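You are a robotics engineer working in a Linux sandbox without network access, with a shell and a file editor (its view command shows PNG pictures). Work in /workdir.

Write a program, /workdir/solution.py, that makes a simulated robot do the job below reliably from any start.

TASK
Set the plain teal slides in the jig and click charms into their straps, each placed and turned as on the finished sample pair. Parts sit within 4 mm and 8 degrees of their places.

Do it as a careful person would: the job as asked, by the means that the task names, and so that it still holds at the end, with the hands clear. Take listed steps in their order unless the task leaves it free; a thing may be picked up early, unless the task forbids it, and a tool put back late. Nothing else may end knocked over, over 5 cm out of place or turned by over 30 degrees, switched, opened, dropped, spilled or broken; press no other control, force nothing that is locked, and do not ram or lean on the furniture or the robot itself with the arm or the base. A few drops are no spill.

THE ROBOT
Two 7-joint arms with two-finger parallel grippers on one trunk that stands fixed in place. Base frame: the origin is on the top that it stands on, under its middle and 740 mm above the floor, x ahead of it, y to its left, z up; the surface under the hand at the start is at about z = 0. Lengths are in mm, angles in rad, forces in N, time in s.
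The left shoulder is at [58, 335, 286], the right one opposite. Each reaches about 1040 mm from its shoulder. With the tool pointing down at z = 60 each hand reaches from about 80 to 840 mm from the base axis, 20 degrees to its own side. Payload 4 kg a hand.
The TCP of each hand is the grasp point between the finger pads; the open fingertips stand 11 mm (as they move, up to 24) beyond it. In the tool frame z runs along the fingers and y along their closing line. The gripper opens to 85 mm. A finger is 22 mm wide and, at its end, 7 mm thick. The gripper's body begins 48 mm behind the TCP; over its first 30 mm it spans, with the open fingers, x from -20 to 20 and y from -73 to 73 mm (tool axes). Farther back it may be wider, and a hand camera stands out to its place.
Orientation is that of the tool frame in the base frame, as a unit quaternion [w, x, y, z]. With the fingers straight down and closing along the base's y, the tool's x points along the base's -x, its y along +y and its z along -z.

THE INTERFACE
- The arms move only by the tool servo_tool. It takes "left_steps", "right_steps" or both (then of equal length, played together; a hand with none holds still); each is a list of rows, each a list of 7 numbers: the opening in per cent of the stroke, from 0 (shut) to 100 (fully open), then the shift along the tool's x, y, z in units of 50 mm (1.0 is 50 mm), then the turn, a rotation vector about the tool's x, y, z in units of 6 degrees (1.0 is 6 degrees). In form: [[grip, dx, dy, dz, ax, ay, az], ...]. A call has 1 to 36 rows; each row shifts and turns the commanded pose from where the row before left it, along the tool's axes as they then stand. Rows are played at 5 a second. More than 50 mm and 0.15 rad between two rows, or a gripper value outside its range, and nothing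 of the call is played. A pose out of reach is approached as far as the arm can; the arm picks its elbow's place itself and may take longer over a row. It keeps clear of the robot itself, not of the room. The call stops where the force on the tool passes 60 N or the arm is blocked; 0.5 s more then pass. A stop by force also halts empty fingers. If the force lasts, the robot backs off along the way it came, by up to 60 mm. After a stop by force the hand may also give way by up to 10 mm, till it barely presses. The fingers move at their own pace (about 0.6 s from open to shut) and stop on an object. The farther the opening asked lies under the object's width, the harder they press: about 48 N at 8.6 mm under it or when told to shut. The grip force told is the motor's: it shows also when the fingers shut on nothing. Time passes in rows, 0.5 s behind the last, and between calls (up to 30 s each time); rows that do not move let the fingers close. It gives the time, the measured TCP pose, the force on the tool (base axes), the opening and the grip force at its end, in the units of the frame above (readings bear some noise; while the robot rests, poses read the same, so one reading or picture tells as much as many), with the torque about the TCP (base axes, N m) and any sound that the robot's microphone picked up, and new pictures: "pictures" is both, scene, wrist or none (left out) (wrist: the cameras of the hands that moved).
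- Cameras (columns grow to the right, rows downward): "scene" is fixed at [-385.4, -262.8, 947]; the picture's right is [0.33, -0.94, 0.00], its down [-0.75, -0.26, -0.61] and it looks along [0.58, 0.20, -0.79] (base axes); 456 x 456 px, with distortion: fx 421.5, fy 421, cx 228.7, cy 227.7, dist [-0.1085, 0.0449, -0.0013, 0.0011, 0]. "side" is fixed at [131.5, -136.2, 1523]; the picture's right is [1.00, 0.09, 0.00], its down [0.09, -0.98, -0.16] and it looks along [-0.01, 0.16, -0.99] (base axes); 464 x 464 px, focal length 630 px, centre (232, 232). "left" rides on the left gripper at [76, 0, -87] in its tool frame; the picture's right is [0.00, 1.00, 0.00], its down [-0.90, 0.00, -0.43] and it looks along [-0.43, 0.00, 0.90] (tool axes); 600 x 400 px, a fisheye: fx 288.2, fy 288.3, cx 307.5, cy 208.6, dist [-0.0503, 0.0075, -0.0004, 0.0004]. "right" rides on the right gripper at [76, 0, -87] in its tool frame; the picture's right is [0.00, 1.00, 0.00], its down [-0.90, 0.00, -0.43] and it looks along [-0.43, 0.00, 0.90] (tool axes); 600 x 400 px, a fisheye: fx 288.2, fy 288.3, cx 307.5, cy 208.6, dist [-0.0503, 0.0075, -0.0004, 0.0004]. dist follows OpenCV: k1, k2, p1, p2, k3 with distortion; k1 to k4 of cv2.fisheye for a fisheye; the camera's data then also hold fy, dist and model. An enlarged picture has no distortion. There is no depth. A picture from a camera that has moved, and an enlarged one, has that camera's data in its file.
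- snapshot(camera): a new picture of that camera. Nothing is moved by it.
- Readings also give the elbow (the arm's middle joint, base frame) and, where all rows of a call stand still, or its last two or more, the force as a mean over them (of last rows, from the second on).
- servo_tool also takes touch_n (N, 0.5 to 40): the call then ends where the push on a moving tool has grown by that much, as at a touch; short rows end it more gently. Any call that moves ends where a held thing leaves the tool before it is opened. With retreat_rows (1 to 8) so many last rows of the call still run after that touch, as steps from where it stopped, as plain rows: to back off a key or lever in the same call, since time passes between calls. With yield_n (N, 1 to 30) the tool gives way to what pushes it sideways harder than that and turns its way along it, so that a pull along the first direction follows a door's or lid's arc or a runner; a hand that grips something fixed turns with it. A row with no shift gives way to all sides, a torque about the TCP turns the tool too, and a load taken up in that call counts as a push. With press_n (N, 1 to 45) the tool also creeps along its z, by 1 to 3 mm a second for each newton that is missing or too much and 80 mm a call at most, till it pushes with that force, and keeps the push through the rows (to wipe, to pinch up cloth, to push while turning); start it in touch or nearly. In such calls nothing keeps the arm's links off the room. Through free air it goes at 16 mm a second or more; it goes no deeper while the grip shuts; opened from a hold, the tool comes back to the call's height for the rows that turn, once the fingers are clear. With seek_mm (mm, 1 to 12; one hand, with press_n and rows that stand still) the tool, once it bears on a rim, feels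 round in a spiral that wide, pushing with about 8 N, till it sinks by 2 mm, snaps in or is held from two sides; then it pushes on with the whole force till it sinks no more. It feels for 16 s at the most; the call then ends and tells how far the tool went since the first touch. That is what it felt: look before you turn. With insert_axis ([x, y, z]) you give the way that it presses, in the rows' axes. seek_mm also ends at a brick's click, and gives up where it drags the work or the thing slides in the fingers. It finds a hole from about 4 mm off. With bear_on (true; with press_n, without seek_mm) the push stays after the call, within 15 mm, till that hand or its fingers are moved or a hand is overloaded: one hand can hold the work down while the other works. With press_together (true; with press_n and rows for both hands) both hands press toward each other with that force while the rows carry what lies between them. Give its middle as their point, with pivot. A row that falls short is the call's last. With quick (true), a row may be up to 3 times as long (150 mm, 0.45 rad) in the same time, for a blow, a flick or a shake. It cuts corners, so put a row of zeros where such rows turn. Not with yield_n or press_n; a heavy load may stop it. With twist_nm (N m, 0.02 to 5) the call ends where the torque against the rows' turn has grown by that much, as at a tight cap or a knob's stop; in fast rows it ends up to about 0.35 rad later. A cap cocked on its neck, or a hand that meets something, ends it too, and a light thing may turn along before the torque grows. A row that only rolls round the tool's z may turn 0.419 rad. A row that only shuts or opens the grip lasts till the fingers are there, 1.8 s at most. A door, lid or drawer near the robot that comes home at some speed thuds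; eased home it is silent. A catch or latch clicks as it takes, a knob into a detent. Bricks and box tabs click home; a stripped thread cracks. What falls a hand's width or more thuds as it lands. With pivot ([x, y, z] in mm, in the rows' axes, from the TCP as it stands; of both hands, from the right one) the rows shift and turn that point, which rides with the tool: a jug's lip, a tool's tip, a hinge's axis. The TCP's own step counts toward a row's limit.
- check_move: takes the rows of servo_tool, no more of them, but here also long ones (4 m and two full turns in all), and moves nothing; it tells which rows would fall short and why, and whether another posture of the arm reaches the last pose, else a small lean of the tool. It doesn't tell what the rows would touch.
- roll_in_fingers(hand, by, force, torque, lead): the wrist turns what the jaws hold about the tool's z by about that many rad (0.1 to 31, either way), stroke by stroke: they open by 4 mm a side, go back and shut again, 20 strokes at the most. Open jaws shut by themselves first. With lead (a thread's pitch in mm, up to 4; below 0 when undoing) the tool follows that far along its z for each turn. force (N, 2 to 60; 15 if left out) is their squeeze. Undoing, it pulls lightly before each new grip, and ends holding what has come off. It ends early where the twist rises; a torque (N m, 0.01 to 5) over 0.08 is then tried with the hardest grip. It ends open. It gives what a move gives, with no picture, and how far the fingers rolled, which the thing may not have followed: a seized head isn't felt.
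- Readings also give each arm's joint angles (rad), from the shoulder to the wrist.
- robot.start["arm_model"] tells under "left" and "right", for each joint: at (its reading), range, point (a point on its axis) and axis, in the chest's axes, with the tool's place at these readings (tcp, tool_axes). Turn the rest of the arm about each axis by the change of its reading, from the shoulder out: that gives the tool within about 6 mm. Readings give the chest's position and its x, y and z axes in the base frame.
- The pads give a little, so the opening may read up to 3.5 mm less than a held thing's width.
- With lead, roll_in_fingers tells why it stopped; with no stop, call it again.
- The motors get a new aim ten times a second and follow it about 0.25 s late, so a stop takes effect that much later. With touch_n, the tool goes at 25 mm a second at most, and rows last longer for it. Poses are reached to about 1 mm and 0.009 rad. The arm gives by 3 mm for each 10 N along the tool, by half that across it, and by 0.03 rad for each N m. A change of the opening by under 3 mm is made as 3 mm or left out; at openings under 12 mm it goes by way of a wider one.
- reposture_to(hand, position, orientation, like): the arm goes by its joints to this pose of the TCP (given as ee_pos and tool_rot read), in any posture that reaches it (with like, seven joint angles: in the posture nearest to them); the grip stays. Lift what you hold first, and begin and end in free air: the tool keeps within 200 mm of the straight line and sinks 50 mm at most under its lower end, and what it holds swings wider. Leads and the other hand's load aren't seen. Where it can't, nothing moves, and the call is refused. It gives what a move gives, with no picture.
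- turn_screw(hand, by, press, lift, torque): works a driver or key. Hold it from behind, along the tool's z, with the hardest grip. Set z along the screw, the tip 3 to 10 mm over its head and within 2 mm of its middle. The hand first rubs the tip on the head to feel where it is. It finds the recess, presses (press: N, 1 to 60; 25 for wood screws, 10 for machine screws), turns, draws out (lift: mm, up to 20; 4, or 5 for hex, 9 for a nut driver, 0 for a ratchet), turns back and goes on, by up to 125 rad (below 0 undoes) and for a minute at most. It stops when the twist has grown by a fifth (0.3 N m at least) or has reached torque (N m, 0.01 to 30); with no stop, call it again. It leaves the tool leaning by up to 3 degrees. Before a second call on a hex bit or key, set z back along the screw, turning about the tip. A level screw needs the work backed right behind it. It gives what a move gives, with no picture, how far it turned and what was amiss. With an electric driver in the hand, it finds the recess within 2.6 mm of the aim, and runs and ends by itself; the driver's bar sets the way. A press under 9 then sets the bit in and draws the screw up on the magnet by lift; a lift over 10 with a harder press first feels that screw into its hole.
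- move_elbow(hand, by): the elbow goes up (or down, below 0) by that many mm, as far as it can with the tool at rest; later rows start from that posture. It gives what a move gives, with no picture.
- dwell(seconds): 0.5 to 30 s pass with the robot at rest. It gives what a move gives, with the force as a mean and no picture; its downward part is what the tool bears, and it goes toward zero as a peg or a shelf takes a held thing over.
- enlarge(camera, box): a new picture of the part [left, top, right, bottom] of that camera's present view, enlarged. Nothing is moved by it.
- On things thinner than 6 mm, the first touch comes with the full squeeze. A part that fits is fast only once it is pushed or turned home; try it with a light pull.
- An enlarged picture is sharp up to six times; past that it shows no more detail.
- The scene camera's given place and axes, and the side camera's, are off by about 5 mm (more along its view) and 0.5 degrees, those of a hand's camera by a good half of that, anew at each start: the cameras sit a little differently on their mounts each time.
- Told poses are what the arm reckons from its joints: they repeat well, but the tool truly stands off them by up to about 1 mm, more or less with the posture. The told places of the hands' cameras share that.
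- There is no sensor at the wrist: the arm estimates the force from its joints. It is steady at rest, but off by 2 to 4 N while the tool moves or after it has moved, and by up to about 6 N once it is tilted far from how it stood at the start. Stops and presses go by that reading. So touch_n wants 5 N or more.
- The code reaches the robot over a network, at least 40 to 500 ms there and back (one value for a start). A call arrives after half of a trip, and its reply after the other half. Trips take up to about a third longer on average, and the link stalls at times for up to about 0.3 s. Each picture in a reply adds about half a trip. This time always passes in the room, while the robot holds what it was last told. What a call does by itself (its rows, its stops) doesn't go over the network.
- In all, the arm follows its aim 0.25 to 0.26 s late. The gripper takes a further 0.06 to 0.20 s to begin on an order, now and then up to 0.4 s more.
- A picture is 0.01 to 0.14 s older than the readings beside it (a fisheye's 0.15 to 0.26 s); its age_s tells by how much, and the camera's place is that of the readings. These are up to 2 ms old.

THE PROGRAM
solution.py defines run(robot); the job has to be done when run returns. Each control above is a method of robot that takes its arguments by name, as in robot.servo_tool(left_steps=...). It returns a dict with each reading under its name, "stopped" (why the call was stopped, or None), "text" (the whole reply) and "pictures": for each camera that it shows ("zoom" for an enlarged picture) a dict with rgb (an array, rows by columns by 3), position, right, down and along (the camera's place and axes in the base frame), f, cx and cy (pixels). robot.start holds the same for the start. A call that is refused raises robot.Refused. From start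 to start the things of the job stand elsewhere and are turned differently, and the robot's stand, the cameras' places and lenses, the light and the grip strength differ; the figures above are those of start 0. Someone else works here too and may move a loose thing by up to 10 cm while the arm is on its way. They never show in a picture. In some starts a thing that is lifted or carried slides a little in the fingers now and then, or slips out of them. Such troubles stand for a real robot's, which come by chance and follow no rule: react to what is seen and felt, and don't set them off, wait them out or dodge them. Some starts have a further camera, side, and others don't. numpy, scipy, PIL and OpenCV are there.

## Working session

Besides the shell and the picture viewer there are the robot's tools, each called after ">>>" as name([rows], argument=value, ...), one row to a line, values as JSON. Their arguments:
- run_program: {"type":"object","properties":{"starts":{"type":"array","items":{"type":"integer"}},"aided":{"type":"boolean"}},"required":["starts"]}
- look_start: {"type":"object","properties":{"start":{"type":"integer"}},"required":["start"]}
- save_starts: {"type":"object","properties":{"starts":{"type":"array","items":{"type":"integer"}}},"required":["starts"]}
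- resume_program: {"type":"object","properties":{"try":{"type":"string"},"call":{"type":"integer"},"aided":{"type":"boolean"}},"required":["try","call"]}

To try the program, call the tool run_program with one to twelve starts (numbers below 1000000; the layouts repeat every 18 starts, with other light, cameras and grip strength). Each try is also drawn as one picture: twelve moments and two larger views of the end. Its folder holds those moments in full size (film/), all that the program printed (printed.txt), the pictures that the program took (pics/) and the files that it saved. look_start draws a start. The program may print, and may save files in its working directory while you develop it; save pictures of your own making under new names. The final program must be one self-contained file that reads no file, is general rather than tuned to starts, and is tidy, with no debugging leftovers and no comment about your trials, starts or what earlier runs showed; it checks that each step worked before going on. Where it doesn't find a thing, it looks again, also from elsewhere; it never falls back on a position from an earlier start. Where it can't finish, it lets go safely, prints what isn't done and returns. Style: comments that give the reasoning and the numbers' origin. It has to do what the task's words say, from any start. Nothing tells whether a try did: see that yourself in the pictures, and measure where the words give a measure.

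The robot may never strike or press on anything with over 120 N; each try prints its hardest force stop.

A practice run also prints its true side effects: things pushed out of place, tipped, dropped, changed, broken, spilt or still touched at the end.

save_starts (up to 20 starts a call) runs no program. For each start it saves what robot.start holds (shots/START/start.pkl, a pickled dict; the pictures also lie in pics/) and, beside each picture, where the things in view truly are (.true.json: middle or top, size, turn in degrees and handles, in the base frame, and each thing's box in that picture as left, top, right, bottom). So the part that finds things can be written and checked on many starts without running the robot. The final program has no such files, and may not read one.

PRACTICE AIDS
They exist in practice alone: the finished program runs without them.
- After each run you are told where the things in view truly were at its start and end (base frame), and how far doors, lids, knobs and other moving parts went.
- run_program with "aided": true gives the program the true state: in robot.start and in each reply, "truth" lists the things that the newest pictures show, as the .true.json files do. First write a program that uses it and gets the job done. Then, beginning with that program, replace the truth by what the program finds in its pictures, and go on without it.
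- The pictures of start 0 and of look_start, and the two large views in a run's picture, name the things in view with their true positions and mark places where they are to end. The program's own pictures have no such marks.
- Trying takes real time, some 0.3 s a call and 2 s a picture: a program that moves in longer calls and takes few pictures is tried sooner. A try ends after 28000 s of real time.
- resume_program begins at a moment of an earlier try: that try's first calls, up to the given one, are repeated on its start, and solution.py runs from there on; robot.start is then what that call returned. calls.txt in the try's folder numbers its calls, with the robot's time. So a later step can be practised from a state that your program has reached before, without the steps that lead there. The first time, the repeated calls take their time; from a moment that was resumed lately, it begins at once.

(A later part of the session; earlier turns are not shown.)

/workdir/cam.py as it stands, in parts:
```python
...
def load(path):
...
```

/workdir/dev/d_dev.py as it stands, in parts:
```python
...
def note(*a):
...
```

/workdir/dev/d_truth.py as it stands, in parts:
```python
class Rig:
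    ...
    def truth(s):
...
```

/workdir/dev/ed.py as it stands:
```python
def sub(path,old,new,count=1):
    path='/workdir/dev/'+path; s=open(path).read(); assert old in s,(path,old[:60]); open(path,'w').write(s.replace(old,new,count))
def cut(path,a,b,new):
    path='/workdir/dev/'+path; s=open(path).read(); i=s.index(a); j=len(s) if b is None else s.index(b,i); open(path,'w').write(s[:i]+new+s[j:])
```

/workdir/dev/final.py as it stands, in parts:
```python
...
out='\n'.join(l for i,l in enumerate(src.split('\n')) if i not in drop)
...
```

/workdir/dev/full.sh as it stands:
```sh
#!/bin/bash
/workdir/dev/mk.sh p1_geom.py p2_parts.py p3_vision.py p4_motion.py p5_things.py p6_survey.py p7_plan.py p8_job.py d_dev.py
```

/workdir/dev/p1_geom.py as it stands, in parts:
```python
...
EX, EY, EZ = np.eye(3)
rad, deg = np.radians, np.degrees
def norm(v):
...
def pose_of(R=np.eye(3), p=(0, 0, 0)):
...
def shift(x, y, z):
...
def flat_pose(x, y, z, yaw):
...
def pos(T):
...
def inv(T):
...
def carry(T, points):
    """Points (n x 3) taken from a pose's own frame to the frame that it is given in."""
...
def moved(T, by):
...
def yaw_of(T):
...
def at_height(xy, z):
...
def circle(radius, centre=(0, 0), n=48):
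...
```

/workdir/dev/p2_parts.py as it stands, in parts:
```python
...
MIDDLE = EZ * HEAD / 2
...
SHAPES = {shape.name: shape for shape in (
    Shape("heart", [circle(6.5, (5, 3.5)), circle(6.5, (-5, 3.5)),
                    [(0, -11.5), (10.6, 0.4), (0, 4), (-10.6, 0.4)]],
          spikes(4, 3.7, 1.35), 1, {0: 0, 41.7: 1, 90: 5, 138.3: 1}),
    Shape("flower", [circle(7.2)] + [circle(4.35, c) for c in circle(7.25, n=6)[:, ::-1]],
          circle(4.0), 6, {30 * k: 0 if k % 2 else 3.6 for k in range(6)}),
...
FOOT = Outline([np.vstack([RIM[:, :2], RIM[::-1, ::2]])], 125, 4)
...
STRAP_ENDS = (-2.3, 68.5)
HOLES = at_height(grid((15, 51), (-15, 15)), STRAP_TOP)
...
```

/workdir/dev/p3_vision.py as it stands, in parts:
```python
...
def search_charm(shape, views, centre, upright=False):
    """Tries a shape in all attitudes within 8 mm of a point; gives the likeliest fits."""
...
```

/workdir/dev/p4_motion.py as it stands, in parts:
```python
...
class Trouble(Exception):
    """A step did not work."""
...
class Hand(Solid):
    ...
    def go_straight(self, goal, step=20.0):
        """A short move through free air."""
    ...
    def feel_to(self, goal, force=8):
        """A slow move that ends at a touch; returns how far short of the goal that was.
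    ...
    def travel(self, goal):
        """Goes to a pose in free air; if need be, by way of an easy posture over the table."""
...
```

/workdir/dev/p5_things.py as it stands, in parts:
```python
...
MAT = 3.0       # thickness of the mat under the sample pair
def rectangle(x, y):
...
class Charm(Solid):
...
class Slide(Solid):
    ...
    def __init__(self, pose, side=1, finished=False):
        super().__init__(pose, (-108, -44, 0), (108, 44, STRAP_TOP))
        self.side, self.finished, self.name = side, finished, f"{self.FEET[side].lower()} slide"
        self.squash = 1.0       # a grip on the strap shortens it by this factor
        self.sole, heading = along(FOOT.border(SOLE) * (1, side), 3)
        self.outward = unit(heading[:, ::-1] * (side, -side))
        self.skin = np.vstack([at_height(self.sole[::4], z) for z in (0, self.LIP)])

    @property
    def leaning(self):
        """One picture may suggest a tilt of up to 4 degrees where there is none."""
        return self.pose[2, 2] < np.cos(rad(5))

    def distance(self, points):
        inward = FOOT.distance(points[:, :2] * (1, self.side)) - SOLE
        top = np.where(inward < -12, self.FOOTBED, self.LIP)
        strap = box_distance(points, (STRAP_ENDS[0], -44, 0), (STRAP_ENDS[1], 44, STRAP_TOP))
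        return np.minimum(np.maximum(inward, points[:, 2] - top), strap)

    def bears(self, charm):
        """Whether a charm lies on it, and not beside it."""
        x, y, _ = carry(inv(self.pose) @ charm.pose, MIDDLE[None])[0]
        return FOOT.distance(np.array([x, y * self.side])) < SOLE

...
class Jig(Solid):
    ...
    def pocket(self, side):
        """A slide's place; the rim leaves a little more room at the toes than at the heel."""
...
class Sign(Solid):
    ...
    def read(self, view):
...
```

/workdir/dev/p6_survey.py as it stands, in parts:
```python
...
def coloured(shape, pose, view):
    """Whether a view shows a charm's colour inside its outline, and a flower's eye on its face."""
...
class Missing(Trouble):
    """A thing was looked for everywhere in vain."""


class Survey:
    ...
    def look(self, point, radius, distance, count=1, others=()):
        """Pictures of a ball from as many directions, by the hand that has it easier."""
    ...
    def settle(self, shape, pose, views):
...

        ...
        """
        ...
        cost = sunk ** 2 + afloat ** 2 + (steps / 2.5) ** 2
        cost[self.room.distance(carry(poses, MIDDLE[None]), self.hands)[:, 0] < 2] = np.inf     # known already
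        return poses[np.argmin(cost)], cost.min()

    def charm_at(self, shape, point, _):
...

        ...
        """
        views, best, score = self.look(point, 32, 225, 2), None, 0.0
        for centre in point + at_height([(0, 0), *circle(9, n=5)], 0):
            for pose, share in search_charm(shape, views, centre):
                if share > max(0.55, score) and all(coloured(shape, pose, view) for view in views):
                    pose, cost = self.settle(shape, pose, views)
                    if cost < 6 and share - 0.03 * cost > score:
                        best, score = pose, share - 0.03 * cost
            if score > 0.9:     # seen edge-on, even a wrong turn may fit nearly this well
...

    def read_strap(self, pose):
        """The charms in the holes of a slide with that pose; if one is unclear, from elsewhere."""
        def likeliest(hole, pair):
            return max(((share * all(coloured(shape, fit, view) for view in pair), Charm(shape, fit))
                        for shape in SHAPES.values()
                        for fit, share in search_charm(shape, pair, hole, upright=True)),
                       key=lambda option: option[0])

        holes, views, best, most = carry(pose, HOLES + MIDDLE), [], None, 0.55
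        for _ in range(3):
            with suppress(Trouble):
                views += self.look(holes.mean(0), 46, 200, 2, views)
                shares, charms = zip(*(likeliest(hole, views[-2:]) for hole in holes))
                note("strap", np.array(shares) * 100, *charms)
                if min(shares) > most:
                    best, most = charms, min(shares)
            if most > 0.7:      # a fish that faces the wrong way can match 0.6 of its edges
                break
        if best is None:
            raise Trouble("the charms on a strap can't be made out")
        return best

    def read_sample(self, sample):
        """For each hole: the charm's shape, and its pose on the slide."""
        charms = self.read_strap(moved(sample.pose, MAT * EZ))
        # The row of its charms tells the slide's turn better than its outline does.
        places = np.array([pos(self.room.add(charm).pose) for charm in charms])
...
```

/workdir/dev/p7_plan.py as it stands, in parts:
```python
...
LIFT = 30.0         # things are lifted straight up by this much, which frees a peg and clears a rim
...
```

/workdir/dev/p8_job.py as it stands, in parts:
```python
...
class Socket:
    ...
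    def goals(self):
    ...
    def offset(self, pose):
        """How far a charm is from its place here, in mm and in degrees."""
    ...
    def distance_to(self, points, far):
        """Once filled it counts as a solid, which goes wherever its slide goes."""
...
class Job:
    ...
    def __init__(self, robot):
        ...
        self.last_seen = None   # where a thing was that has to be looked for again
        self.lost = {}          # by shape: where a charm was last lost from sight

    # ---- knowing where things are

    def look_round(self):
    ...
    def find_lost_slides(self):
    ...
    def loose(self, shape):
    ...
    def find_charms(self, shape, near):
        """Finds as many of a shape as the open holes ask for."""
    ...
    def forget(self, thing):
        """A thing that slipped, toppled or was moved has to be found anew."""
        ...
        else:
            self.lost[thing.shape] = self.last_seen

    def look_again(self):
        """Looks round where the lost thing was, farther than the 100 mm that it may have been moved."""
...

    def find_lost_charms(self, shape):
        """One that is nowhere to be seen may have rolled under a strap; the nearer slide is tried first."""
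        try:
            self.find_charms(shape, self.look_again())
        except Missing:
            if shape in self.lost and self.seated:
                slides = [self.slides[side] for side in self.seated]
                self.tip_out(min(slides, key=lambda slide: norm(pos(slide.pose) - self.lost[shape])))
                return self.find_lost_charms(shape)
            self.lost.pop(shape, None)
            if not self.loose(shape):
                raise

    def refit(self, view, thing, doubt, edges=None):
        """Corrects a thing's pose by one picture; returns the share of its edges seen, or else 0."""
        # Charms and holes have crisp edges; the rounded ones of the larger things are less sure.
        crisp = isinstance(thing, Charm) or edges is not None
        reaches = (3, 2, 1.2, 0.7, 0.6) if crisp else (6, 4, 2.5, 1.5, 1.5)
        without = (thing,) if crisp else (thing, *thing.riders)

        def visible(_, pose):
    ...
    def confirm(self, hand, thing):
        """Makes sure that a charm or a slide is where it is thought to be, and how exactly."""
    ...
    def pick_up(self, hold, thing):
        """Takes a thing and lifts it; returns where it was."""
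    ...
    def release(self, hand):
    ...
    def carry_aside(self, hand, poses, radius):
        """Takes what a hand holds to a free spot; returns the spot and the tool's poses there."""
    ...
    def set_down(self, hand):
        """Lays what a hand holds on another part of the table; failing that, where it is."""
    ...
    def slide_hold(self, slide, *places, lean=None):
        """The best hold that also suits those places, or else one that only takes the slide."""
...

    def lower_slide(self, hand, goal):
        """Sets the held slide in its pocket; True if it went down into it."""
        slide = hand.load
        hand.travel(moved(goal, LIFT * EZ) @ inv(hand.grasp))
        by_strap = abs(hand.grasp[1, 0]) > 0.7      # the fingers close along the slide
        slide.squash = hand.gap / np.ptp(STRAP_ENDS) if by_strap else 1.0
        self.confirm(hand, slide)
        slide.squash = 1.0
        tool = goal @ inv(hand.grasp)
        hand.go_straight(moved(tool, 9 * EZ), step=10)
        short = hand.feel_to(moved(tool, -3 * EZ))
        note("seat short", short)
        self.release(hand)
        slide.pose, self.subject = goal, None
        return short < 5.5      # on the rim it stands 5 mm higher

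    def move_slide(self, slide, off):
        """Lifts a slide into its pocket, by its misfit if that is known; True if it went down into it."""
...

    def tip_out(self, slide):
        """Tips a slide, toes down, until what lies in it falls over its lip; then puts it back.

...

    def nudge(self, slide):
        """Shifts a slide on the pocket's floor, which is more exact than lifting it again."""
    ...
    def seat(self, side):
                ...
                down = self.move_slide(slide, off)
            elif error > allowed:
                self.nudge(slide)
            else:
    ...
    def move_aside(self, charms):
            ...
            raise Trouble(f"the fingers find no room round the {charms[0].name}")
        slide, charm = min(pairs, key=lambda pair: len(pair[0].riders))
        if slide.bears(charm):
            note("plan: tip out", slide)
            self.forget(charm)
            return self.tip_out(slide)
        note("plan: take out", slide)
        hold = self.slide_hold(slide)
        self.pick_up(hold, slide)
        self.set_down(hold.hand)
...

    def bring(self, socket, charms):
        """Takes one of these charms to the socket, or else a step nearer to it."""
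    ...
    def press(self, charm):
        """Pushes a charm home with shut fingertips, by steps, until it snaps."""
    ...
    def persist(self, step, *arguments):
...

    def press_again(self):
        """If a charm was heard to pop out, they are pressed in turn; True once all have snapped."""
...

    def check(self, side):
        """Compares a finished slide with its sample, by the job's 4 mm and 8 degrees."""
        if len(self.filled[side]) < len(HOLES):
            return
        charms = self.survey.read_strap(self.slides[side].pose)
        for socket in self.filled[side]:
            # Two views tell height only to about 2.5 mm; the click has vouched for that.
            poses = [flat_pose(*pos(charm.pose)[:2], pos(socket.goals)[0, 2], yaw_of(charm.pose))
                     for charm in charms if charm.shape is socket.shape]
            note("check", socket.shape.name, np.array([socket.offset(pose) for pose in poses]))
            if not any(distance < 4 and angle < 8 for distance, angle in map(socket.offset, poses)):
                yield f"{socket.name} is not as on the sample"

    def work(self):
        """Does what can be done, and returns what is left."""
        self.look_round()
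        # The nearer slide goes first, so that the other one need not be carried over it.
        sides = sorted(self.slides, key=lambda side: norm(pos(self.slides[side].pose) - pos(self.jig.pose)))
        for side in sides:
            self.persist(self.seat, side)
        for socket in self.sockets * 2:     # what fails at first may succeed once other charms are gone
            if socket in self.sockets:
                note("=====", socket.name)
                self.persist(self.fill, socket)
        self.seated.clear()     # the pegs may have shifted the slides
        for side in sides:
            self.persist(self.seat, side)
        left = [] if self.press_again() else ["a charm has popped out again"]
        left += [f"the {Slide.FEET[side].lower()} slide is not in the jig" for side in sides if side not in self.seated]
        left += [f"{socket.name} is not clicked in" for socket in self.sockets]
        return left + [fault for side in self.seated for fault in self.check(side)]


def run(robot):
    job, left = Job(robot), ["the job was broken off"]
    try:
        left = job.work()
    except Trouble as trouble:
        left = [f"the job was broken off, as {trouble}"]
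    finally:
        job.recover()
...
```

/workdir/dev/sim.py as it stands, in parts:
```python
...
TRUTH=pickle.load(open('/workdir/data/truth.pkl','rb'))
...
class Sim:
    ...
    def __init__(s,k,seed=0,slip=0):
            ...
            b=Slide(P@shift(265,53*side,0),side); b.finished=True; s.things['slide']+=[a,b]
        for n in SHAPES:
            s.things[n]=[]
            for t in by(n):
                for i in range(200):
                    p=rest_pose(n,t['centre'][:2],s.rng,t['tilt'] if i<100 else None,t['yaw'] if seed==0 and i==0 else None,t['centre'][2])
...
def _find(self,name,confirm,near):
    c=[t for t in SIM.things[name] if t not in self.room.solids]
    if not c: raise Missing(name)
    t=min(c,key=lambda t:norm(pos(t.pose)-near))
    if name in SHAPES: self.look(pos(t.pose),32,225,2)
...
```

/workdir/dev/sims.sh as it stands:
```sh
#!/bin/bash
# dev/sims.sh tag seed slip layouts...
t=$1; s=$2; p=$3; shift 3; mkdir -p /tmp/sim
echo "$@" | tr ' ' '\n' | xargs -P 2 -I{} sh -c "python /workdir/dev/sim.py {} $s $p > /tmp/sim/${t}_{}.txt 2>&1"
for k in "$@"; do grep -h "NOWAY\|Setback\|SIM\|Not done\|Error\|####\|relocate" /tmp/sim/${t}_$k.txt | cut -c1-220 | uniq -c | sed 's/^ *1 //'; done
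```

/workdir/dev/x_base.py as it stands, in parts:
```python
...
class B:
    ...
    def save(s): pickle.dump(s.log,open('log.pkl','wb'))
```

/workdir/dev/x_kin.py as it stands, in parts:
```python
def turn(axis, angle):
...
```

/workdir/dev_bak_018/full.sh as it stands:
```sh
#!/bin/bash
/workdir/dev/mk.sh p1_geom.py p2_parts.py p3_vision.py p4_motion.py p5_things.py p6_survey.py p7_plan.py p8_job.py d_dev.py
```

```bash
cd /workdir; cp -r dev dev_bak_040; cat > /tmp/e2.py <<'EOF'
exec(open('/workdir/dev/ed.py').read())
# survey
sub('p6_survey.py','''    """A thing was looked for everywhere in vain."""''','''    """A thing is not to be had for now; trying again at once would not help."""''')
sub('p6_survey.py','''        cost[self.room.distance(carry(poses, MIDDLE[None]), self.hands)[:, 0] < 2] = np.inf     # known already
''','''        cost[self.room.distance(carry(poses, MIDDLE[None]), self.hands)[:, 0] < 2] = np.inf     # inside something
''')
sub('p6_survey.py','''        views, best, score = self.look(point, 32, 225, 2), None, 0.0
        for centre in point + at_height([(0, 0), *circle(9, n=5)], 0):
            for pose, share in search_charm(shape, views, centre):
''','''        views, best, score = self.look(point, 32, 225, 2), None, 0.0
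        known = [solid for solid in self.room.solids if getattr(solid, "shape", None) is shape]
        for centre in point + at_height([(0, 0), *circle(9, n=5)], 0):
            for pose, share in search_charm(shape, views, centre):
                if any(solid.distance_to(carry(pose, MIDDLE[None])) < 3 for solid in known):
                    continue
''')
cut('p6_survey.py','    def read_strap(self, pose):','        # The row of its charms','''    def read_strap(self, pose):
        """The charms that show in the holes of a slide with that pose; if one is unclear, from elsewhere."""
        def likeliest(hole, pair):
            return max(((share * all(coloured(shape, fit, view) for view in pair), Charm(shape, fit))
                        for shape in SHAPES.values()
                        for fit, share in search_charm(shape, pair, hole, upright=True)),
                       key=lambda option: option[0])

        sure = 0.7      # a fish that faces the wrong way can match 0.6 of its edges
        holes, views, readings = carry(pose, HOLES + MIDDLE), [], []
        for _ in range(3):
            with suppress(Trouble):
                views += self.look(holes.mean(0), 46, 200, 2, views)
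                readings.append([likeliest(hole, views[-2:]) for hole in holes])
                note("strap", np.array([r[0] for r in readings[-1]]) * 100, *[r[1] for r in readings[-1]])
                if min(share for share, _ in readings[-1]) > sure:
                    break
        best = max(readings, key=lambda reading: sum(min(share, sure) for share, _ in reading), default=[])
        return [charm for share, charm in best if share > 0.55]

    def read_sample(self, sample):
        """For each hole: the charm's shape, and its pose on the slide."""
        charms = self.read_strap(moved(sample.pose, MAT * EZ))
        if len(charms) < len(HOLES):
            raise Trouble("the charms on the sample can't be made out")
''')
# job
sub('p8_job.py','''        self.lost = {}          # by shape: where a charm was last lost from sight
''','''        self.lost = {}          # by shape: where a charm was last lost from sight
        self.late = False       # whether every socket has had its turn
''')
cut('p8_job.py','    def find_lost_charms(self, shape):','    def refit(','''    def find_lost_charms(self, shape):
        """Looks for all of a shape that are wanted; one is enough to go on with."""
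        with suppress(Missing):
            self.find_charms(shape, self.look_again())
        if self.late and not self.loose(shape) and shape in self.lost:
            self.uncover(shape, self.lost.pop(shape))
        if not self.loose(shape):
            raise Missing(f"no {shape.name} charm is to be seen")

    def uncover(self, shape, spot):
        """A charm that was lost near the slides may lie between them, or else under a strap."""
        ways = {side: slide.distance_to(spot[None], 200)[0] for side, slide in self.slides.items()}
        for side, step in product(sorted(ways, key=ways.get), (self.take_out, self.tip_out)):
            if ways[side] < 120 and not self.loose(shape):      # it falls out of a moving hand, and rolls on
                note("plan: uncover", side, step.__name__)
                step(self.slides[side])
                with suppress(Missing):
                    self.find_charms(shape, self.look_again())

''')
cut('p8_job.py','    def lower_slide(self, hand, goal):','    def move_slide(','''    def lower_slide(self, hand, goal):
        """Sets the held slide in its pocket; True if it went down into it."""
        slide = hand.load
        hand.travel(moved(goal, LIFT * EZ) @ inv(hand.grasp))
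        if abs(hand.grasp[1, 0]) > 0.7:     # held by the strap; from the sole the camera has no view of it
            slide.squash = hand.gap / np.ptp(STRAP_ENDS)
            self.confirm(hand, slide)
            slide.squash = 1.0
        tool = goal @ inv(hand.grasp)
        hand.go_straight(moved(tool, (LIFT - 5) * EZ), step=10)
        short = hand.feel_to(moved(tool, -3 * EZ))
        note("seat short", short)
        self.release(hand)
        slide.pose, self.subject = goal, None
        return short < 5.5      # on the rim it stands 5 mm higher

''')
cut('p8_job.py','    def tip_out(self, slide):','    def nudge(','''    def take_out(self, slide):
        """Stands a slide on the open table, to get at what lies beside it."""
        hold = self.slide_hold(slide)
        place = self.pick_up(hold, slide)
        self.set_down(hold.hand)
        self.find_lost_slides()
        self.last_seen = pos(place) * (1, 1, 0)

    def tip_out(self, slide):
        """Tips a slide, toes down, until what lies in it falls over its lip; then puts it in its pocket.

        The hand leans over the heel at first, so that it need not lean as far the other way.
        """
        hold = self.slide_hold(slide, self.pocket(slide.side), lean=rad(-30))
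        self.seated.discard(slide.side)
        self.pick_up(hold, slide)
        tilts = pose_of(turn(EY, rad([30, 65, 100])), 20 * EZ) @ shift(-slide.high[0], 0, 0)
        spot, tools = self.carry_aside(hold.hand, tilts, 40)
        for tool in tools[[1, 2, 1]]:
            hold.hand.travel(tool)
        self.lower_slide(hold.hand, hold.places[-1])
        self.last_seen = spot

''')
sub('p8_job.py','''            elif error > allowed:
''','''            elif error > allowed and not slide.fragile:
''')
sub('p5_things.py','''    def distance(self, points):
        inward = FOOT''','''    @property
    def fragile(self):
        """With only one or two charms the strap still folds in a grip, and they pop out."""
        return len(self.riders) in (1, 2)

    def distance(self, points):
        inward = FOOT''')
cut('p8_job.py','''        slide, charm = min(pairs, key=lambda pair: len(pair[0].riders))''','    def bring(','''        slide, charm = min(pairs, key=lambda pair: (pair[0].fragile, len(pair[0].riders)))
        if slide.riders and not self.late:
            raise Missing(f"the {charm.name} lies too close to a slide, and has to wait")
        note("plan: free", charm, slide, slide.bears(charm))
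        (self.tip_out if slide.bears(charm) else self.take_out)(slide)
        spot = self.last_seen
        self.forget(charm)      # it has fallen out, or may have leant on the slide
        self.last_seen = spot

''')
cut('p8_job.py','    def check(self, side):','def run(robot):','''    def check(self, side):
        """The sockets of a slide that don't look as on the sample, by the job's 4 mm and 8 degrees."""
        charms = self.survey.read_strap(self.slides[side].pose)
        for socket in self.filled[side]:
            # Two views tell height only to about 2.5 mm; the click has vouched for that.
            poses = [flat_pose(*pos(charm.pose)[:2], pos(socket.goals)[0, 2], yaw_of(charm.pose))
                     for charm in charms if charm.shape is socket.shape]
            note("check", socket.shape.name, np.array([socket.offset(pose) for pose in poses]))
            if not any(distance < 4 and angle < 8 for distance, angle in map(socket.offset, poses)):
                yield socket

    def reopen(self, socket):
        self.filled[socket.side].remove(socket)
        self.room.solids.remove(socket)
        self.sockets.append(socket)
        self.lost[socket.shape] = pos(socket.goals[0]) * (1, 1, 0)

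    def fill_all(self):
        for socket in list(self.sockets):
            note("=====", socket.name)
            self.persist(self.fill, socket)

    def seat_all(self):
        """The nearer slide goes first, so that the other one need not be carried over it."""
        self.seated.clear()
        ways = {side: norm(pos(slide.pose) - pos(self.jig.pose)) for side, slide in self.slides.items()}
        for side in sorted(Slide.FEET, key=lambda side: ways.get(side, np.inf)):
            self.persist(self.seat, side)

    def work(self):
        """Does what can be done, and returns what is left."""
        self.look_round()
        self.seat_all()
        self.fill_all()
        self.late = True    # what failed may succeed now that the other charms are out of the way
        for tries_left in (2, 1, 0):
            self.fill_all()
            self.seat_all()     # the pegs may have shifted the slides
            faults = [socket for side in sorted(self.seated) for socket in self.check(side)]
            if not (faults and self.popped and tries_left):
                break
            for socket in faults:
                self.reopen(socket)
        self.press_again()
        return ([f"the {foot.lower()} slide is not in the jig" for side, foot in Slide.FEET.items()
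                 if side not in self.seated]
                + [f"{socket.name} is not clicked in" for socket in self.sockets]
                + [f"{socket.name} is not as on the sample" for socket in faults]
                + ["a charm has popped out again"] * self.popped)


''')
cut('p8_job.py','    def press_again(self):','    def check(','''    @property
    def popped(self):
        """Whether a charm was heard to pop out, and not to snap in again."""
        return self.link.snaps < sum(map(len, self.filled.values()))

    def press_again(self):
        """A charm that has popped out may still stand in its hole; the sound doesn't tell which one."""
        for socket in sum(self.filled.values(), []):
            if self.popped and socket.side in self.seated:
                with suppress(Trouble):
                    self.press(Charm(socket.shape, socket.goals[0]))
                self.subject = None

''')
EOF
python /tmp/e2.py; cat dev/d_dev.py dev/d_drop.py dev/mk.sh; cat dev/sim3.py; python dev/final.py /tmp/x.py
```

```text
# ---- dev only
import pickle, time, traceback, os
np.set_printoptions(precision=1, suppress=True, linewidth=200)
LIMIT = 2200
DEV = dict(link=None, n=0, calls=0, t0=time.time(), views=[])
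def note(*a):
    print('%4d %5.0f' % (DEV['calls'], DEV['link'].state['clock'] if DEV['link'] else 0), *[getattr(x, 'name', type(x).__name__) if isinstance(x, Solid) else x for x in [round(float(y), 2) if isinstance(y, float) else y for y in a]], flush=True)
def keep(view, e, pose):
    DEV['views'].append(dict(call=DEV['calls'], rgb=cv2.imencode('.jpg', np.clip(view.rgb, 0, 255).astype(np.uint8), [1, 93])[1], f=view.f, c=view.centre, cam=view.pose, e=e, pose=pose))
_call = Link.call
def call(self, control, **k):
    DEV['link'] = self; DEV['calls'] += 1
    if self.state['clock'] > LIMIT: raise RuntimeError('dev time limit')
    r = _call(self, control, **k)
    if r.get('truth') and control == 'enlarge': DEV['truth'] = r['truth']
    h = [l for l in r['text'].split('\n') if 'heard' in l]
    if r.get('stopped') and 'as was asked' not in str(r['stopped']) or h: note('  >', control, r.get('stopped'), h)
    return r
Link.call = call
_look = Hand.look
def look(self, point, radius):
    v = _look(self, point, radius); keep(v, None, point); return v
Hand.look = look
_inspect = Hand.inspect
def inspect(self, point, radius, distance, others=()):
    try: v = _inspect(self, point, radius, distance, others)
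    except Trouble as t: note('inspect failed', self.name, point, round(radius), t); raise
    if radius > 60: note('inspect', self.name, point, round(radius))
    return v
Hand.inspect = inspect
_search_flat = search_flat
def search_flat(edges, view, centre, z):
    f = _search_flat(edges, view, centre, z); note('flat', pos(f[0][0]), deg(yaw_of(f[0][0])).round(1), [round(float(s), 2) for _, s in f]); return f
def truth(*words):
    for t in DEV.get('truth', []):
        if all(w in t['name'] for w in words): note('    truth', t['name'], t['centre'], t.get('yaw'), t.get('tilt'))
_misfit = Job.misfit
def misfit(self, slide):
    try: return _misfit(self, slide)
    finally: truth('plain', Slide.FEET[slide.side].lower())
Job.misfit = misfit
_confirm = Job.confirm
def confirm(self, hand, thing):
    try: return _confirm(self, hand, thing)
    except Trouble:
        note('    thought', pos(thing.pose)); truth(thing.name.split()[0]); raise
Job.confirm = confirm
_mount_error = mount_error
def mount_error(view, gap):
    r = _mount_error(view, gap); note('calibrate', pos(r[0]), r[1]); return r
class Dumper(pickle.Pickler):
    def persistent_id(self, o):
        if isinstance(o, type) and globals().get(o.__name__) is o and o.__name__ not in ('suppress', 'partial', 'Rotation'): return ('cls', o.__name__)
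        if o is DEV['link'].robot: return ('robot', '')
        if isinstance(o, Shape): return ('shape', o.name)
        if isinstance(o, Cue): return ('cue', o.name)
        if isinstance(o, View) and not DEV.get('with_views'): return ('none', '')
def dump(job, label, **more):
    DEV['n'] += 1
    if DEV['n'] <= 14:
        with open('state_%d_%s.pkl' % (DEV['calls'], label), 'wb') as f: Dumper(f).dump(dict(job=job, truth=DEV.get('truth'), **more))
_recover = Job.recover
def recover(self):
    try: dump(self, 'recover')
    except Exception as e: note('dump failed', repr(e))
    return _recover(self)
Job.recover = recover
_run = run
def run(robot):
    try: _run(robot)
    except Exception: traceback.print_exc(); print(traceback.format_exc())
    finally:
        note('real', round(time.time() - DEV['t0']), 'cpu', round(time.process_time()))
        pickle.dump(DEV['views'], open('views.pkl', 'wb'))


# ---- dev only: forced drops, to exercise the recovery
LIMIT = 3200
DROP = dict(n=0, rng=None, slide=0)
def let_fall(job, hand, pose, label):
    thing = hand.load
    try: hand.travel(pose @ inv(hand.grasp))
    except NoWay: note('no way to drop', label); return
    note('@@@ DROP', thing, label, pos(pose))
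    hand.set_opening(hand.gap + (12 if isinstance(thing, Charm) else 30))
    hand.load = None
    job.link.call('dwell', seconds=1.0)
    raise Trouble('forced drop')
def rng_of(job):
    if DROP['rng'] is None:
        DROP['rng'] = np.random.default_rng(int(abs(job.hands[0].lens['f']) * 1000 + abs(job.hands[0].lens['rgb'].sum())) % 2 ** 31)
    return DROP['rng']
_insert = Job.insert
def insert(self, hand, base, goal):
    rng = rng_of(self)
    if base is not self.rack:
        DROP['n'] += 1
        if DROP['n'] in (1, 6):
            sample = self.samples[base.side].pose
            spots = dict(heel=base.pose @ shift(-75, 0, 0), waist=base.pose @ shift(-35, 15, 0), behind=base.pose @ shift(-18, 0, 0),
                         toe=base.pose @ shift(88, 0, 0), strap=base.pose @ shift(33, 0, 0), gap=self.jig.pose @ shift(-40, 0, 9),
                         gap2=self.jig.pose @ shift(30, 0, 9), outer=base.pose @ shift(-40, 52 * base.side, 0), sample=sample @ shift(-60, 0, 9),
                         rack=self.rack.pose @ shift(-25, 0, 0))
            label = ['gap', 'gap2', 'behind', 'toe', 'toe'][rng.integers(5)]
            p = pos(spots[label]) + np.r_[rng.normal(size=2) * 3, 0]; p[2] = 100
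            let_fall(self, hand, pose_of(from_rotvec(rng.normal(size=3) * 0.12) @ rot(goal), p), label)
    return _insert(self, hand, base, goal)
Job.insert = insert
_pick_up = Job.pick_up
def pick_up(self, hold, thing):
    place = _pick_up(self, hold, thing); rng = rng_of(self)
    if isinstance(thing, Slide) and len(hold.places) > 1:
        DROP['slide'] += 1
        if False:
            p = between(place, hold.places[1], rng.uniform(0.55, 0.95))
            let_fall(self, hold.hand, moved(p, (75 - pos(p)[2]) * EZ), 'slide')
    return place
Job.pick_up = pick_up
_look_again = Job.look_again
def look_again(self):
    r = _look_again(self)
    for t in DEV.get('truth', []):
        if ('charm' in t['name'] or 'plain' in t['name']) and 'rack' not in t['name'] and np.hypot(*(np.array(t['centre'][:2]) - r[:2])) < 130 and abs(t['centre'][2] - 70) > 1.5:
            note('    truth', t['name'], t['centre'], t.get('yaw'), t.get('tilt'))
    return r
Job.look_again = look_again
_tip_out = Job.tip_out
def tip_out(self, slide):
    note('TIP OUT', slide, len(slide.riders))
    _tip_out(self, slide); note('   tipped at', self.last_seen)
Job.tip_out = tip_out
#!/bin/bash
cd /workdir/dev; cat "$@" > ../solution.py
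"""tip_out and take-out on both slides, bare and with charms."""
import sys
src=open('/workdir/dev/sim.py').read().split("if __name__")[0]; exec(src)
def attempt(label,f,*a):
    t,c=SIM.clock,time.process_time()
    try: f(*a); print('##',label,'ok',round(SIM.clock-t),'s, cpu',round(time.process_time()-c))
    except Trouble as e: print('##',label,'FAILED',e); JOB.recover()
def work(self):
    self.look_round(); sides=sorted(self.slides,key=lambda s:norm(pos(self.slides[s].pose)-pos(self.jig.pose)))
    for s in sides: self.persist(self.seat,s)
    for rnd in range(2):
        for s in sides:
            attempt(f'tip {s} {rnd}',self.tip_out,self.slides[s]); print('   spot',self.last_seen); self.last_seen=None; self.persist(self.seat,s)
            def out(sl):
                h=self.slide_hold(sl); self.pick_up(h,sl); self.set_down(h.hand); print('   put',pos(sl.pose))
            attempt(f'out {s} {rnd}',out,self.slides[s]); attempt(f'seat {s} {rnd}',self.seat,s)
        for k in self.sockets[:]:
            if rnd==0 and k.shape.name!='fish':
                self.sockets.remove(k); self.room.solids.append(k); self.filled[k.side].append(k)
    return []
Job.work=work
play(int(sys.argv[1]))
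2409 lines; long: []
```

```bash
cd /workdir; cat > /tmp/e3.py <<'EOF'
exec(open('/workdir/dev/ed.py').read())
sub('p8_job.py','''        self.lost = {}          # by shape: where a charm was last lost from sight
''','''        self.hideouts = {}      # by shape: what may be done to which slide to uncover a lost charm
''')
sub('p8_job.py','''            self.lost[thing.shape] = self.last_seen

''','''            self.suspect(thing.shape, self.last_seen)

    def suspect(self, shape, spot):
        """A charm that is lost near the slides may roll between them, or else under a strap."""
        ways = {side: slide.distance_to(spot[None], 200)[0] for side, slide in self.slides.items()}
        if near := [side for side in sorted(ways, key=ways.get) if ways[side] < 120]:
            self.hideouts[shape] = list(product(near, (self.take_out, self.tip_out)))

''')
cut('p8_job.py','    def find_lost_charms(self, shape):','    def refit(','''    def find_lost_charms(self, shape):
        """Looks for all of a shape that are wanted; one is enough to go on with."""
        while True:
            with suppress(Missing):
                self.find_charms(shape, self.look_again())
            if self.loose(shape):
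                return
            if not (self.late and self.hideouts.get(shape)):
                raise Missing(f"no {shape.name} charm is to be seen")
            side, uncover = self.hideouts[shape].pop(0)
            note("plan: uncover", side, uncover.__name__)
            uncover(self.slides[side])

''')
cut('p8_job.py','''        (self.tip_out if slide.bears''','    def bring(','''        if slide.bears(charm):
            self.forget(charm)
            return self.tip_out(slide)
        self.take_out(slide)
        self.forget(charm)      # it may have leant on the slide

''')
sub('p8_job.py','''        self.lost[socket.shape] = pos(socket.goals[0]) * (1, 1, 0)
''','''        self.suspect(socket.shape, pos(socket.goals[0]))
''')
sub('p8_job.py','is not as on the sample" for socket in faults','is not seen to sit as on the sample" for socket in faults')
EOF
python /tmp/e3.py; python dev/final.py /tmp/x.py; grep -n "self.lost\|def move_slide" dev/p8_job.py; sed -n '/def move_aside/,/def bring/p' dev/p8_job.py; time dev/sims.sh a 0 0 12 3
```

```text
2410 lines; long: []
313:    def move_slide(self, slide, off):
    def move_aside(self, charms):
        """Lays one of these charms on the open table, or else does something for more room round it."""
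        if option := self.best_hold(charms, pinches):
            note("plan: relocate")
            self.pick_up(*option)
            return self.set_down(option[0].hand)
        pairs = [(slide, charm) for slide in self.slides.values() for charm in self.charms_at(slide) if charm in charms]
        if not pairs:   # bare table beside it may give the hand more room
            self.survey.scan(pos(charms[0].pose), 240, 450)
            raise Trouble(f"the fingers find no room round the {charms[0].name}")
        slide, charm = min(pairs, key=lambda pair: (pair[0].fragile, len(pair[0].riders)))
        if slide.riders and not self.late:
            raise Missing(f"the {charm.name} lies too close to a slide, and has to wait")
        note("plan: free", charm, slide, slide.bears(charm))
        if slide.bears(charm):
            self.forget(charm)
            return self.tip_out(slide)
        self.take_out(slide)
        self.forget(charm)      # it may have leant on the slide

    def bring(self, socket, charms):
 119   256 plan: relocate
NOWAY right q [ 0.93  0.29  0.31  2.3   0.71 -0.33 -0.34] to [ 0.    0.25  0.    0.6  -0.    1.8  -0.5 ] [431.  17. 208.] [ 546. -329.  628.] clear [16. 16.] [16.   22.85]
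 178   370 plan: relocate
NOWAY left q [ 0.37  0.09  0.33  0.98 -0.06  1.63  0.6 ] to [ 1.53  0.76 -0.    1.55  0.    0.82  1.  ] [506. 283. 579.] [  79. -192.   67.] clear [16.    9.39] [16.   23.28]
NOWAY left q [ 1.36  0.79 -0.28  1.55  0.27  0.84  0.78] to [ 1.03  0.61 -0.    1.64 -0.    0.9   0.54] [  79. -192.   65.] [310. -87. 126.] clear [ 9.39 16.  ] [16.  22.2]
 292   582 plan: relocate
#### layout 12 seed 0: clock 848 calls 423 cpu 47 {'check': 34, 'servo': 735, 'look': 35, 'elbow': 45}
 229   446 plan: relocate
 308   600 plan: relocate
#### layout 3 seed 0: clock 734 calls 381 cpu 20 {'check': 29, 'servo': 634, 'elbow': 36, 'look': 34}
real	0m48.131s
user	1m4.456s
sys	0m3.511s
```

```bash
cd /workdir; cat > /tmp/d1.py <<'EOF'
import pickle,numpy as np
from PIL import Image,ImageDraw
T=pickle.load(open('/workdir/data/truth.pkl','rb'))
im=Image.new('RGB',(1500,900),'white'); d=ImageDraw.Draw(im)
def P(x,y,o): return (o+375-y*0.55, 600-x*0.55)
for k in sorted(T):
    if k>17: continue
    by=lambda w:[t for t in T[k] if w in t['name']]
    J=(np.array(by('charm rack')[0]['centre'])-(5,-205,7)) if by('charm rack') else np.array(by('finished left')[0]['centre'])-(265,53,38)
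    print(k,J[:2].round(),[(t['name'].split()[1][0],int(t['centre'][0]),int(t['centre'][1])) for t in T[k] if any(s in t['name'] for s in('heart','star','fish','flower')) and t['centre'][2]<30], [tuple(np.round(t['centre'][:2]).astype(int).tolist()) for t in by('plain teal')])
    for t in T[k]:
        c={'heart':'red','star':'gold','fish':'orange','flower':'gray','plain teal':'teal'}
        for w,col in c.items():
            if w in t['name'] and t['centre'][2]<45:
                for o,off in((0,(0,0)),(750,J[:2]-(300,0))):
                    x,y=P(t['centre'][0]-off[0],t['centre'][1]-off[1],o); r=7 if 'plain' in w else 3; d.ellipse((x-r,y-r,x+r,y+r),fill=col)
    x,y=P(*J[:2],0); d.rectangle((x-2,y-2,x+2,y+2),fill='blue')
for y in(-330,0,330): x,y=P(60*(y!=0),y,0); d.ellipse((x-26,y-26,x+26,y+26),outline='black')
im.save('/tmp/a.png')
EOF
python /tmp/d1.py
```

```text
0 [310.  45.] [('c', 66, -211), ('c', 291, -288), ('c', 163, -286), ('c', 457, -95), ('c', 351, -90), ('c', 247, -239), ('c', 155, -52), ('c', 190, -90)] [(387, 458), (234, 222)]
1 [310. 245.] [('c', 145, -2), ('c', 50, 192), ('c', 503, 38), ('c', 24, 83), ('c', 230, 115), ('c', 375, -111), ('c', 157, 311), ('c', 334, -59)] [(450, 600), (312, 437)]
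2 [310. 145.] [('c', 151, 130), ('c', 269, 15), ('c', 378, 7), ('c', 429, 8), ('c', 84, -42), ('c', 339, -211), ('c', 189, -139), ('c', 359, -149)] [(217, 525), (259, 328)]
3 [310.  45.] [('c', 139, -255), ('c', 141, 4), ('c', 268, -88), ('c', 462, -244), ('c', 243, -253), ('c', 412, -92), ('c', 475, -121), ('c', 87, -207)] [(345, 476), (325, 211)]
4 [310.  45.] [('c', 37, -163), ('c', 479, -201), ('c', 444, -31), ('c', 333, -300), ('c', 512, -118), ('c', 462, -112), ('c', 183, 204), ('c', 395, -290)] [(460, 411), (342, 249)]
5 [ 260. -105.] [('c', 398, -208), ('c', 220, -429), ('c', 307, -397), ('c', 201, -245), ('c', 106, -214), ('c', 330, -463), ('c', 113, -135), ('c', 443, -316)] [(362, 287), (174, 70)]
6 [260.  -5.] [('c', 260, -346), ('c', 164, -142), ('c', 23, -104), ('c', 188, -306), ('c', 395, -128), ('c', 442, -154), ('c', 91, -250), ('c', 438, -201)] [(370, 361), (225, 197)]
7 [310. 245.] [('c', 130, 237), ('c', 88, 188), ('c', 20, 162), ('c', 121, 13), ('c', 147, 220), ('c', 359, -112), ('c', 445, 126), ('c', 348, -66)] [(189, 668), (249, 434)]
8 [310.  45.] [('c', 263, -92), ('c', 135, -24), ('c', 102, -85), ('c', 135, -234), ('c', 107, 15), ('c', 509, -184), ('c', 373, -282), ('c', 477, -103)] [(422, 450), (272, 283)]
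9 [310.  45.] [('c', 118, 15), ('c', 362, -85), ('c', 107, -223), ('c', 348, -275), ('c', 242, -299), ('c', 498, -120), ('c', 216, -90), ('c', 150, -114)] [(273, 442), (271, 238)]
10 [310. -55.] [('c', 81, -26), ('c', 504, -246), ('c', 175, -168), ('c', 142, -218), ('c', 67, -124), ('c', 346, -191), ('c', 413, -355), ('c', 119, -275)] [(421, 312), (223, 161)]
11 [310. -55.] [('c', 444, -125), ('c', 101, -108), ('c', 483, -342), ('c', 472, -198), ('c', 393, -363), ('c', 201, -323), ('c', 276, -184), ('c', 127, -48)] [(322, 338), (367, 161)]
12 [ 260. -155.] [('c', 78, -191), ('c', 15, -250), ('c', 121, -122), ('c', 235, -288), ('c', 438, -352), ('c', 55, -438), ('c', 228, -479), ('c', 454, -478)] [(296, 173), (284, 39)]
13 [260.  -5.] [('c', 61, -241), ('c', 285, -139), ('c', 234, -335), ('c', 437, -197), ('c', 101, 54), ('c', 318, -289), ('c', 58, -90), ('c', 51, -167)] [(242, 385), (222, 214)]
14 [310. -55.] [('c', 123, -259), ('c', 504, -257), ('c', 395, -189), ('c', 69, -64), ('c', 193, -360), ('c', 380, -357), ('c', 124, -119), ('c', 315, -194)] [(258, 350), (249, 135)]
15 [260.  -5.] [('c', 113, -45), ('c', 240, -334), ('c', 6, -100), ('c', 84, -100), ('c', 84, 58), ('c', 63, -247), ('c', 226, -308), ('c', 444, -201)] [(322, 397), (205, 213)]
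16 [310. -55.] [('c', 347, -408), ('c', 55, -197), ('c', 431, 102), ('c', 167, -16), ('c', 117, -118), ('c', 438, -181), ('c', 487, -244), ('c', 416, -358)] [(361, 299), (271, 132)]
17 [310.  -5.] [('c', 463, -325), ('c', 299, -347), ('c', 341, -278), ('c', 138, -34), ('c', 442, -119), ('c', 307, -138), ('c', 254, -268), ('c', 493, -189)] [(307, 412), (334, 201)]
```

View /tmp/a.png

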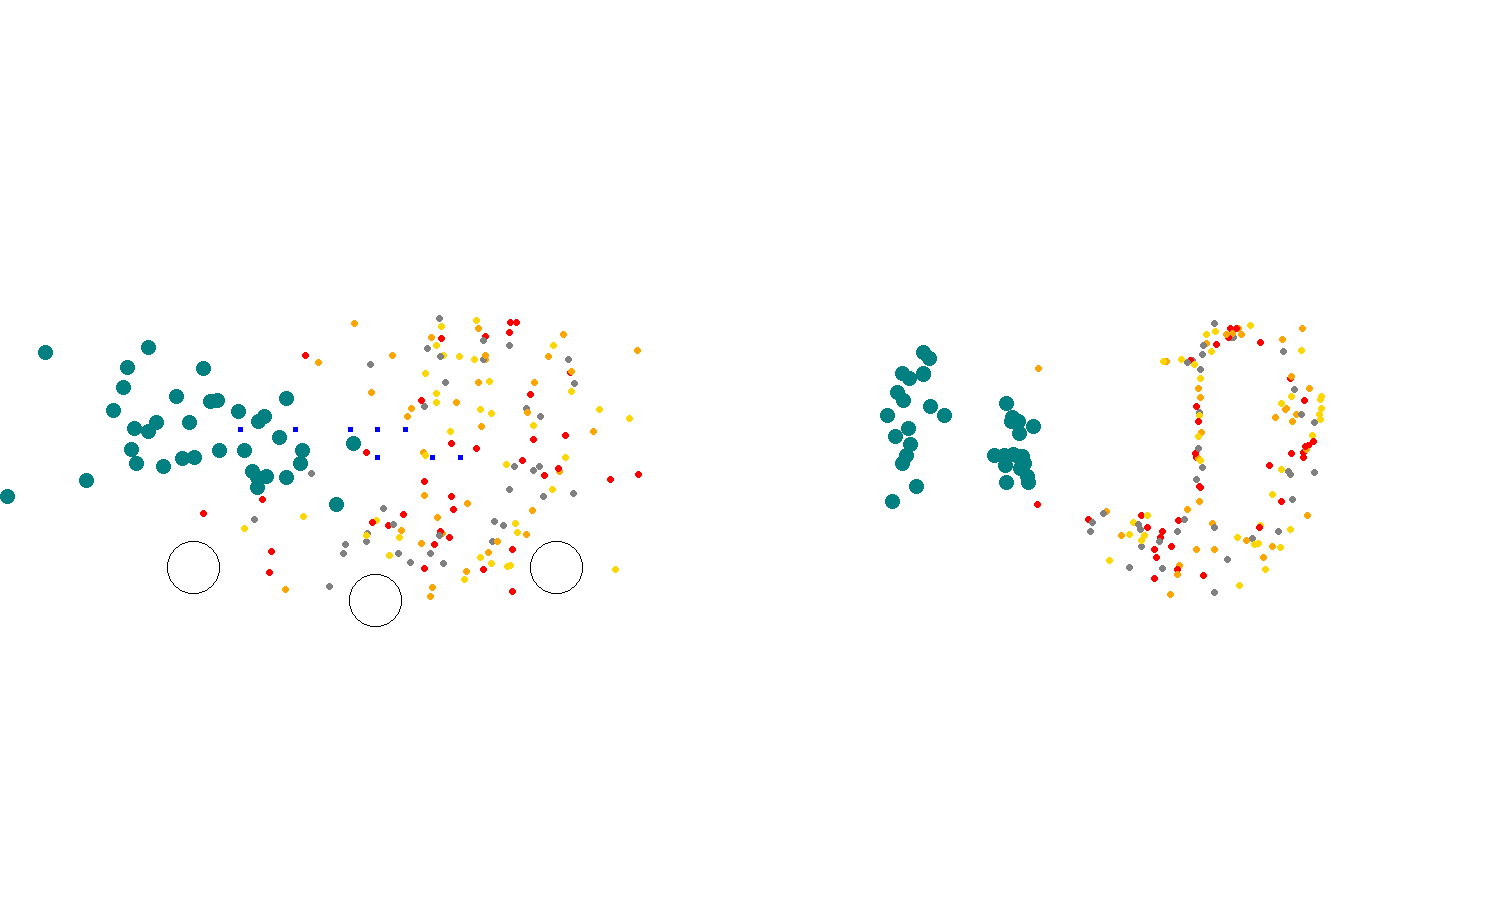

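```bash
cd /workdir; cat > /tmp/e4.py <<'EOF'
exec(open('/workdir/dev/ed.py').read())
sub('sim.py','''        for n in SHAPES:
            s.things[n]=[]
            for t in by(n):
''','''        pool=[]
        for kk in range(18):
            bb=lambda w:[t for t in TRUTH[kk] if w in t['name']]
            JJ=(np.array(bb('charm rack')[0]['centre'])-(5,-205,7)) if bb('charm rack') else np.array(bb('finished left')[0]['centre'])-(265,53,38)
            pool+=[np.array(t['centre'][:2])-JJ[:2] for n in SHAPES for t in bb(n) if t['centre'][2]<30]
        placed=[]
        for n in SHAPES:
            s.things[n]=[]
            for t in by(n):
                if os.environ.get('MIX') and t['centre'][2]<30:
                    while True:
                        xy=pool[s.rng.integers(len(pool))]+J[:2]+s.rng.normal(size=2)*12
                        P3=np.r_[xy,5.][None]
                        if min(norm(xy-c) for c in((0,0),(58,335),(58,-335)))>88 and xy[0]>0 and all(norm(xy-o)>30 for o in placed) and min(b.distance_to(P3)[0] for k_ in('jig','rack','sign','slide') for b in s.things[k_])>13: break
                    placed.append(xy); t=dict(t,centre=[*xy,min(t['centre'][2],9.5)])
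''')
sub('sim.py','''    if not c: raise Missing(name)
''','''    if not c: raise Missing(name)
''')
EOF
python /tmp/e4.py; sed -i 's/^    print(f.#### layout {k} seed/    print("### left:",[(c.name,pos(c.pose).round(),c.pose[:3,2].round(1)) for c in JOB.charms]) if JOB.charms else 0\n&/' dev/sim.py; tail -8 dev/sim.py
mkdir -p /tmp/snap; (for s in 1 2 3; do MIX=1 nice -n 19 dev/sims.sh m$s $s 0 $(seq 0 17) > /tmp/sim/mix$s.out 2>&1; done) > /dev/null 2>&1 &
dev/full.sh; head -c 300 solution.py
```

```text
def play(k,seed=0,slip=0):
    global SIM,K; K=k; SIM=Sim(k,seed,slip); t=time.process_time()
    try: run(SIM)
    except Exception: traceback.print_exc(file=sys.stdout)
    print("### left:",[(c.name,pos(c.pose).round(),c.pose[:3,2].round(1)) for c in JOB.charms]) if JOB.charms else 0
    print(f'#### layout {k} seed {seed}: clock {SIM.clock:.0f} calls {SIM.calls} cpu {time.process_time()-t:.0f}',{a:round(b) for a,b in SIM.t.items()},flush=True)
if __name__=='__main__':
    play(int(sys.argv[1]),int(sys.argv[2]) if len(sys.argv)>2 else 0,float(sys.argv[3]) if len(sys.argv)>3 else 0)
import re
from collections import namedtuple
from contextlib import suppress
from functools import cached_property, lru_cache, partial, reduce
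from itertools import islice, product

import cv2
import numpy as np
from numpy.lib.stride_tricks import sliding_window_view
from scipy.ndimage import gaussi
```

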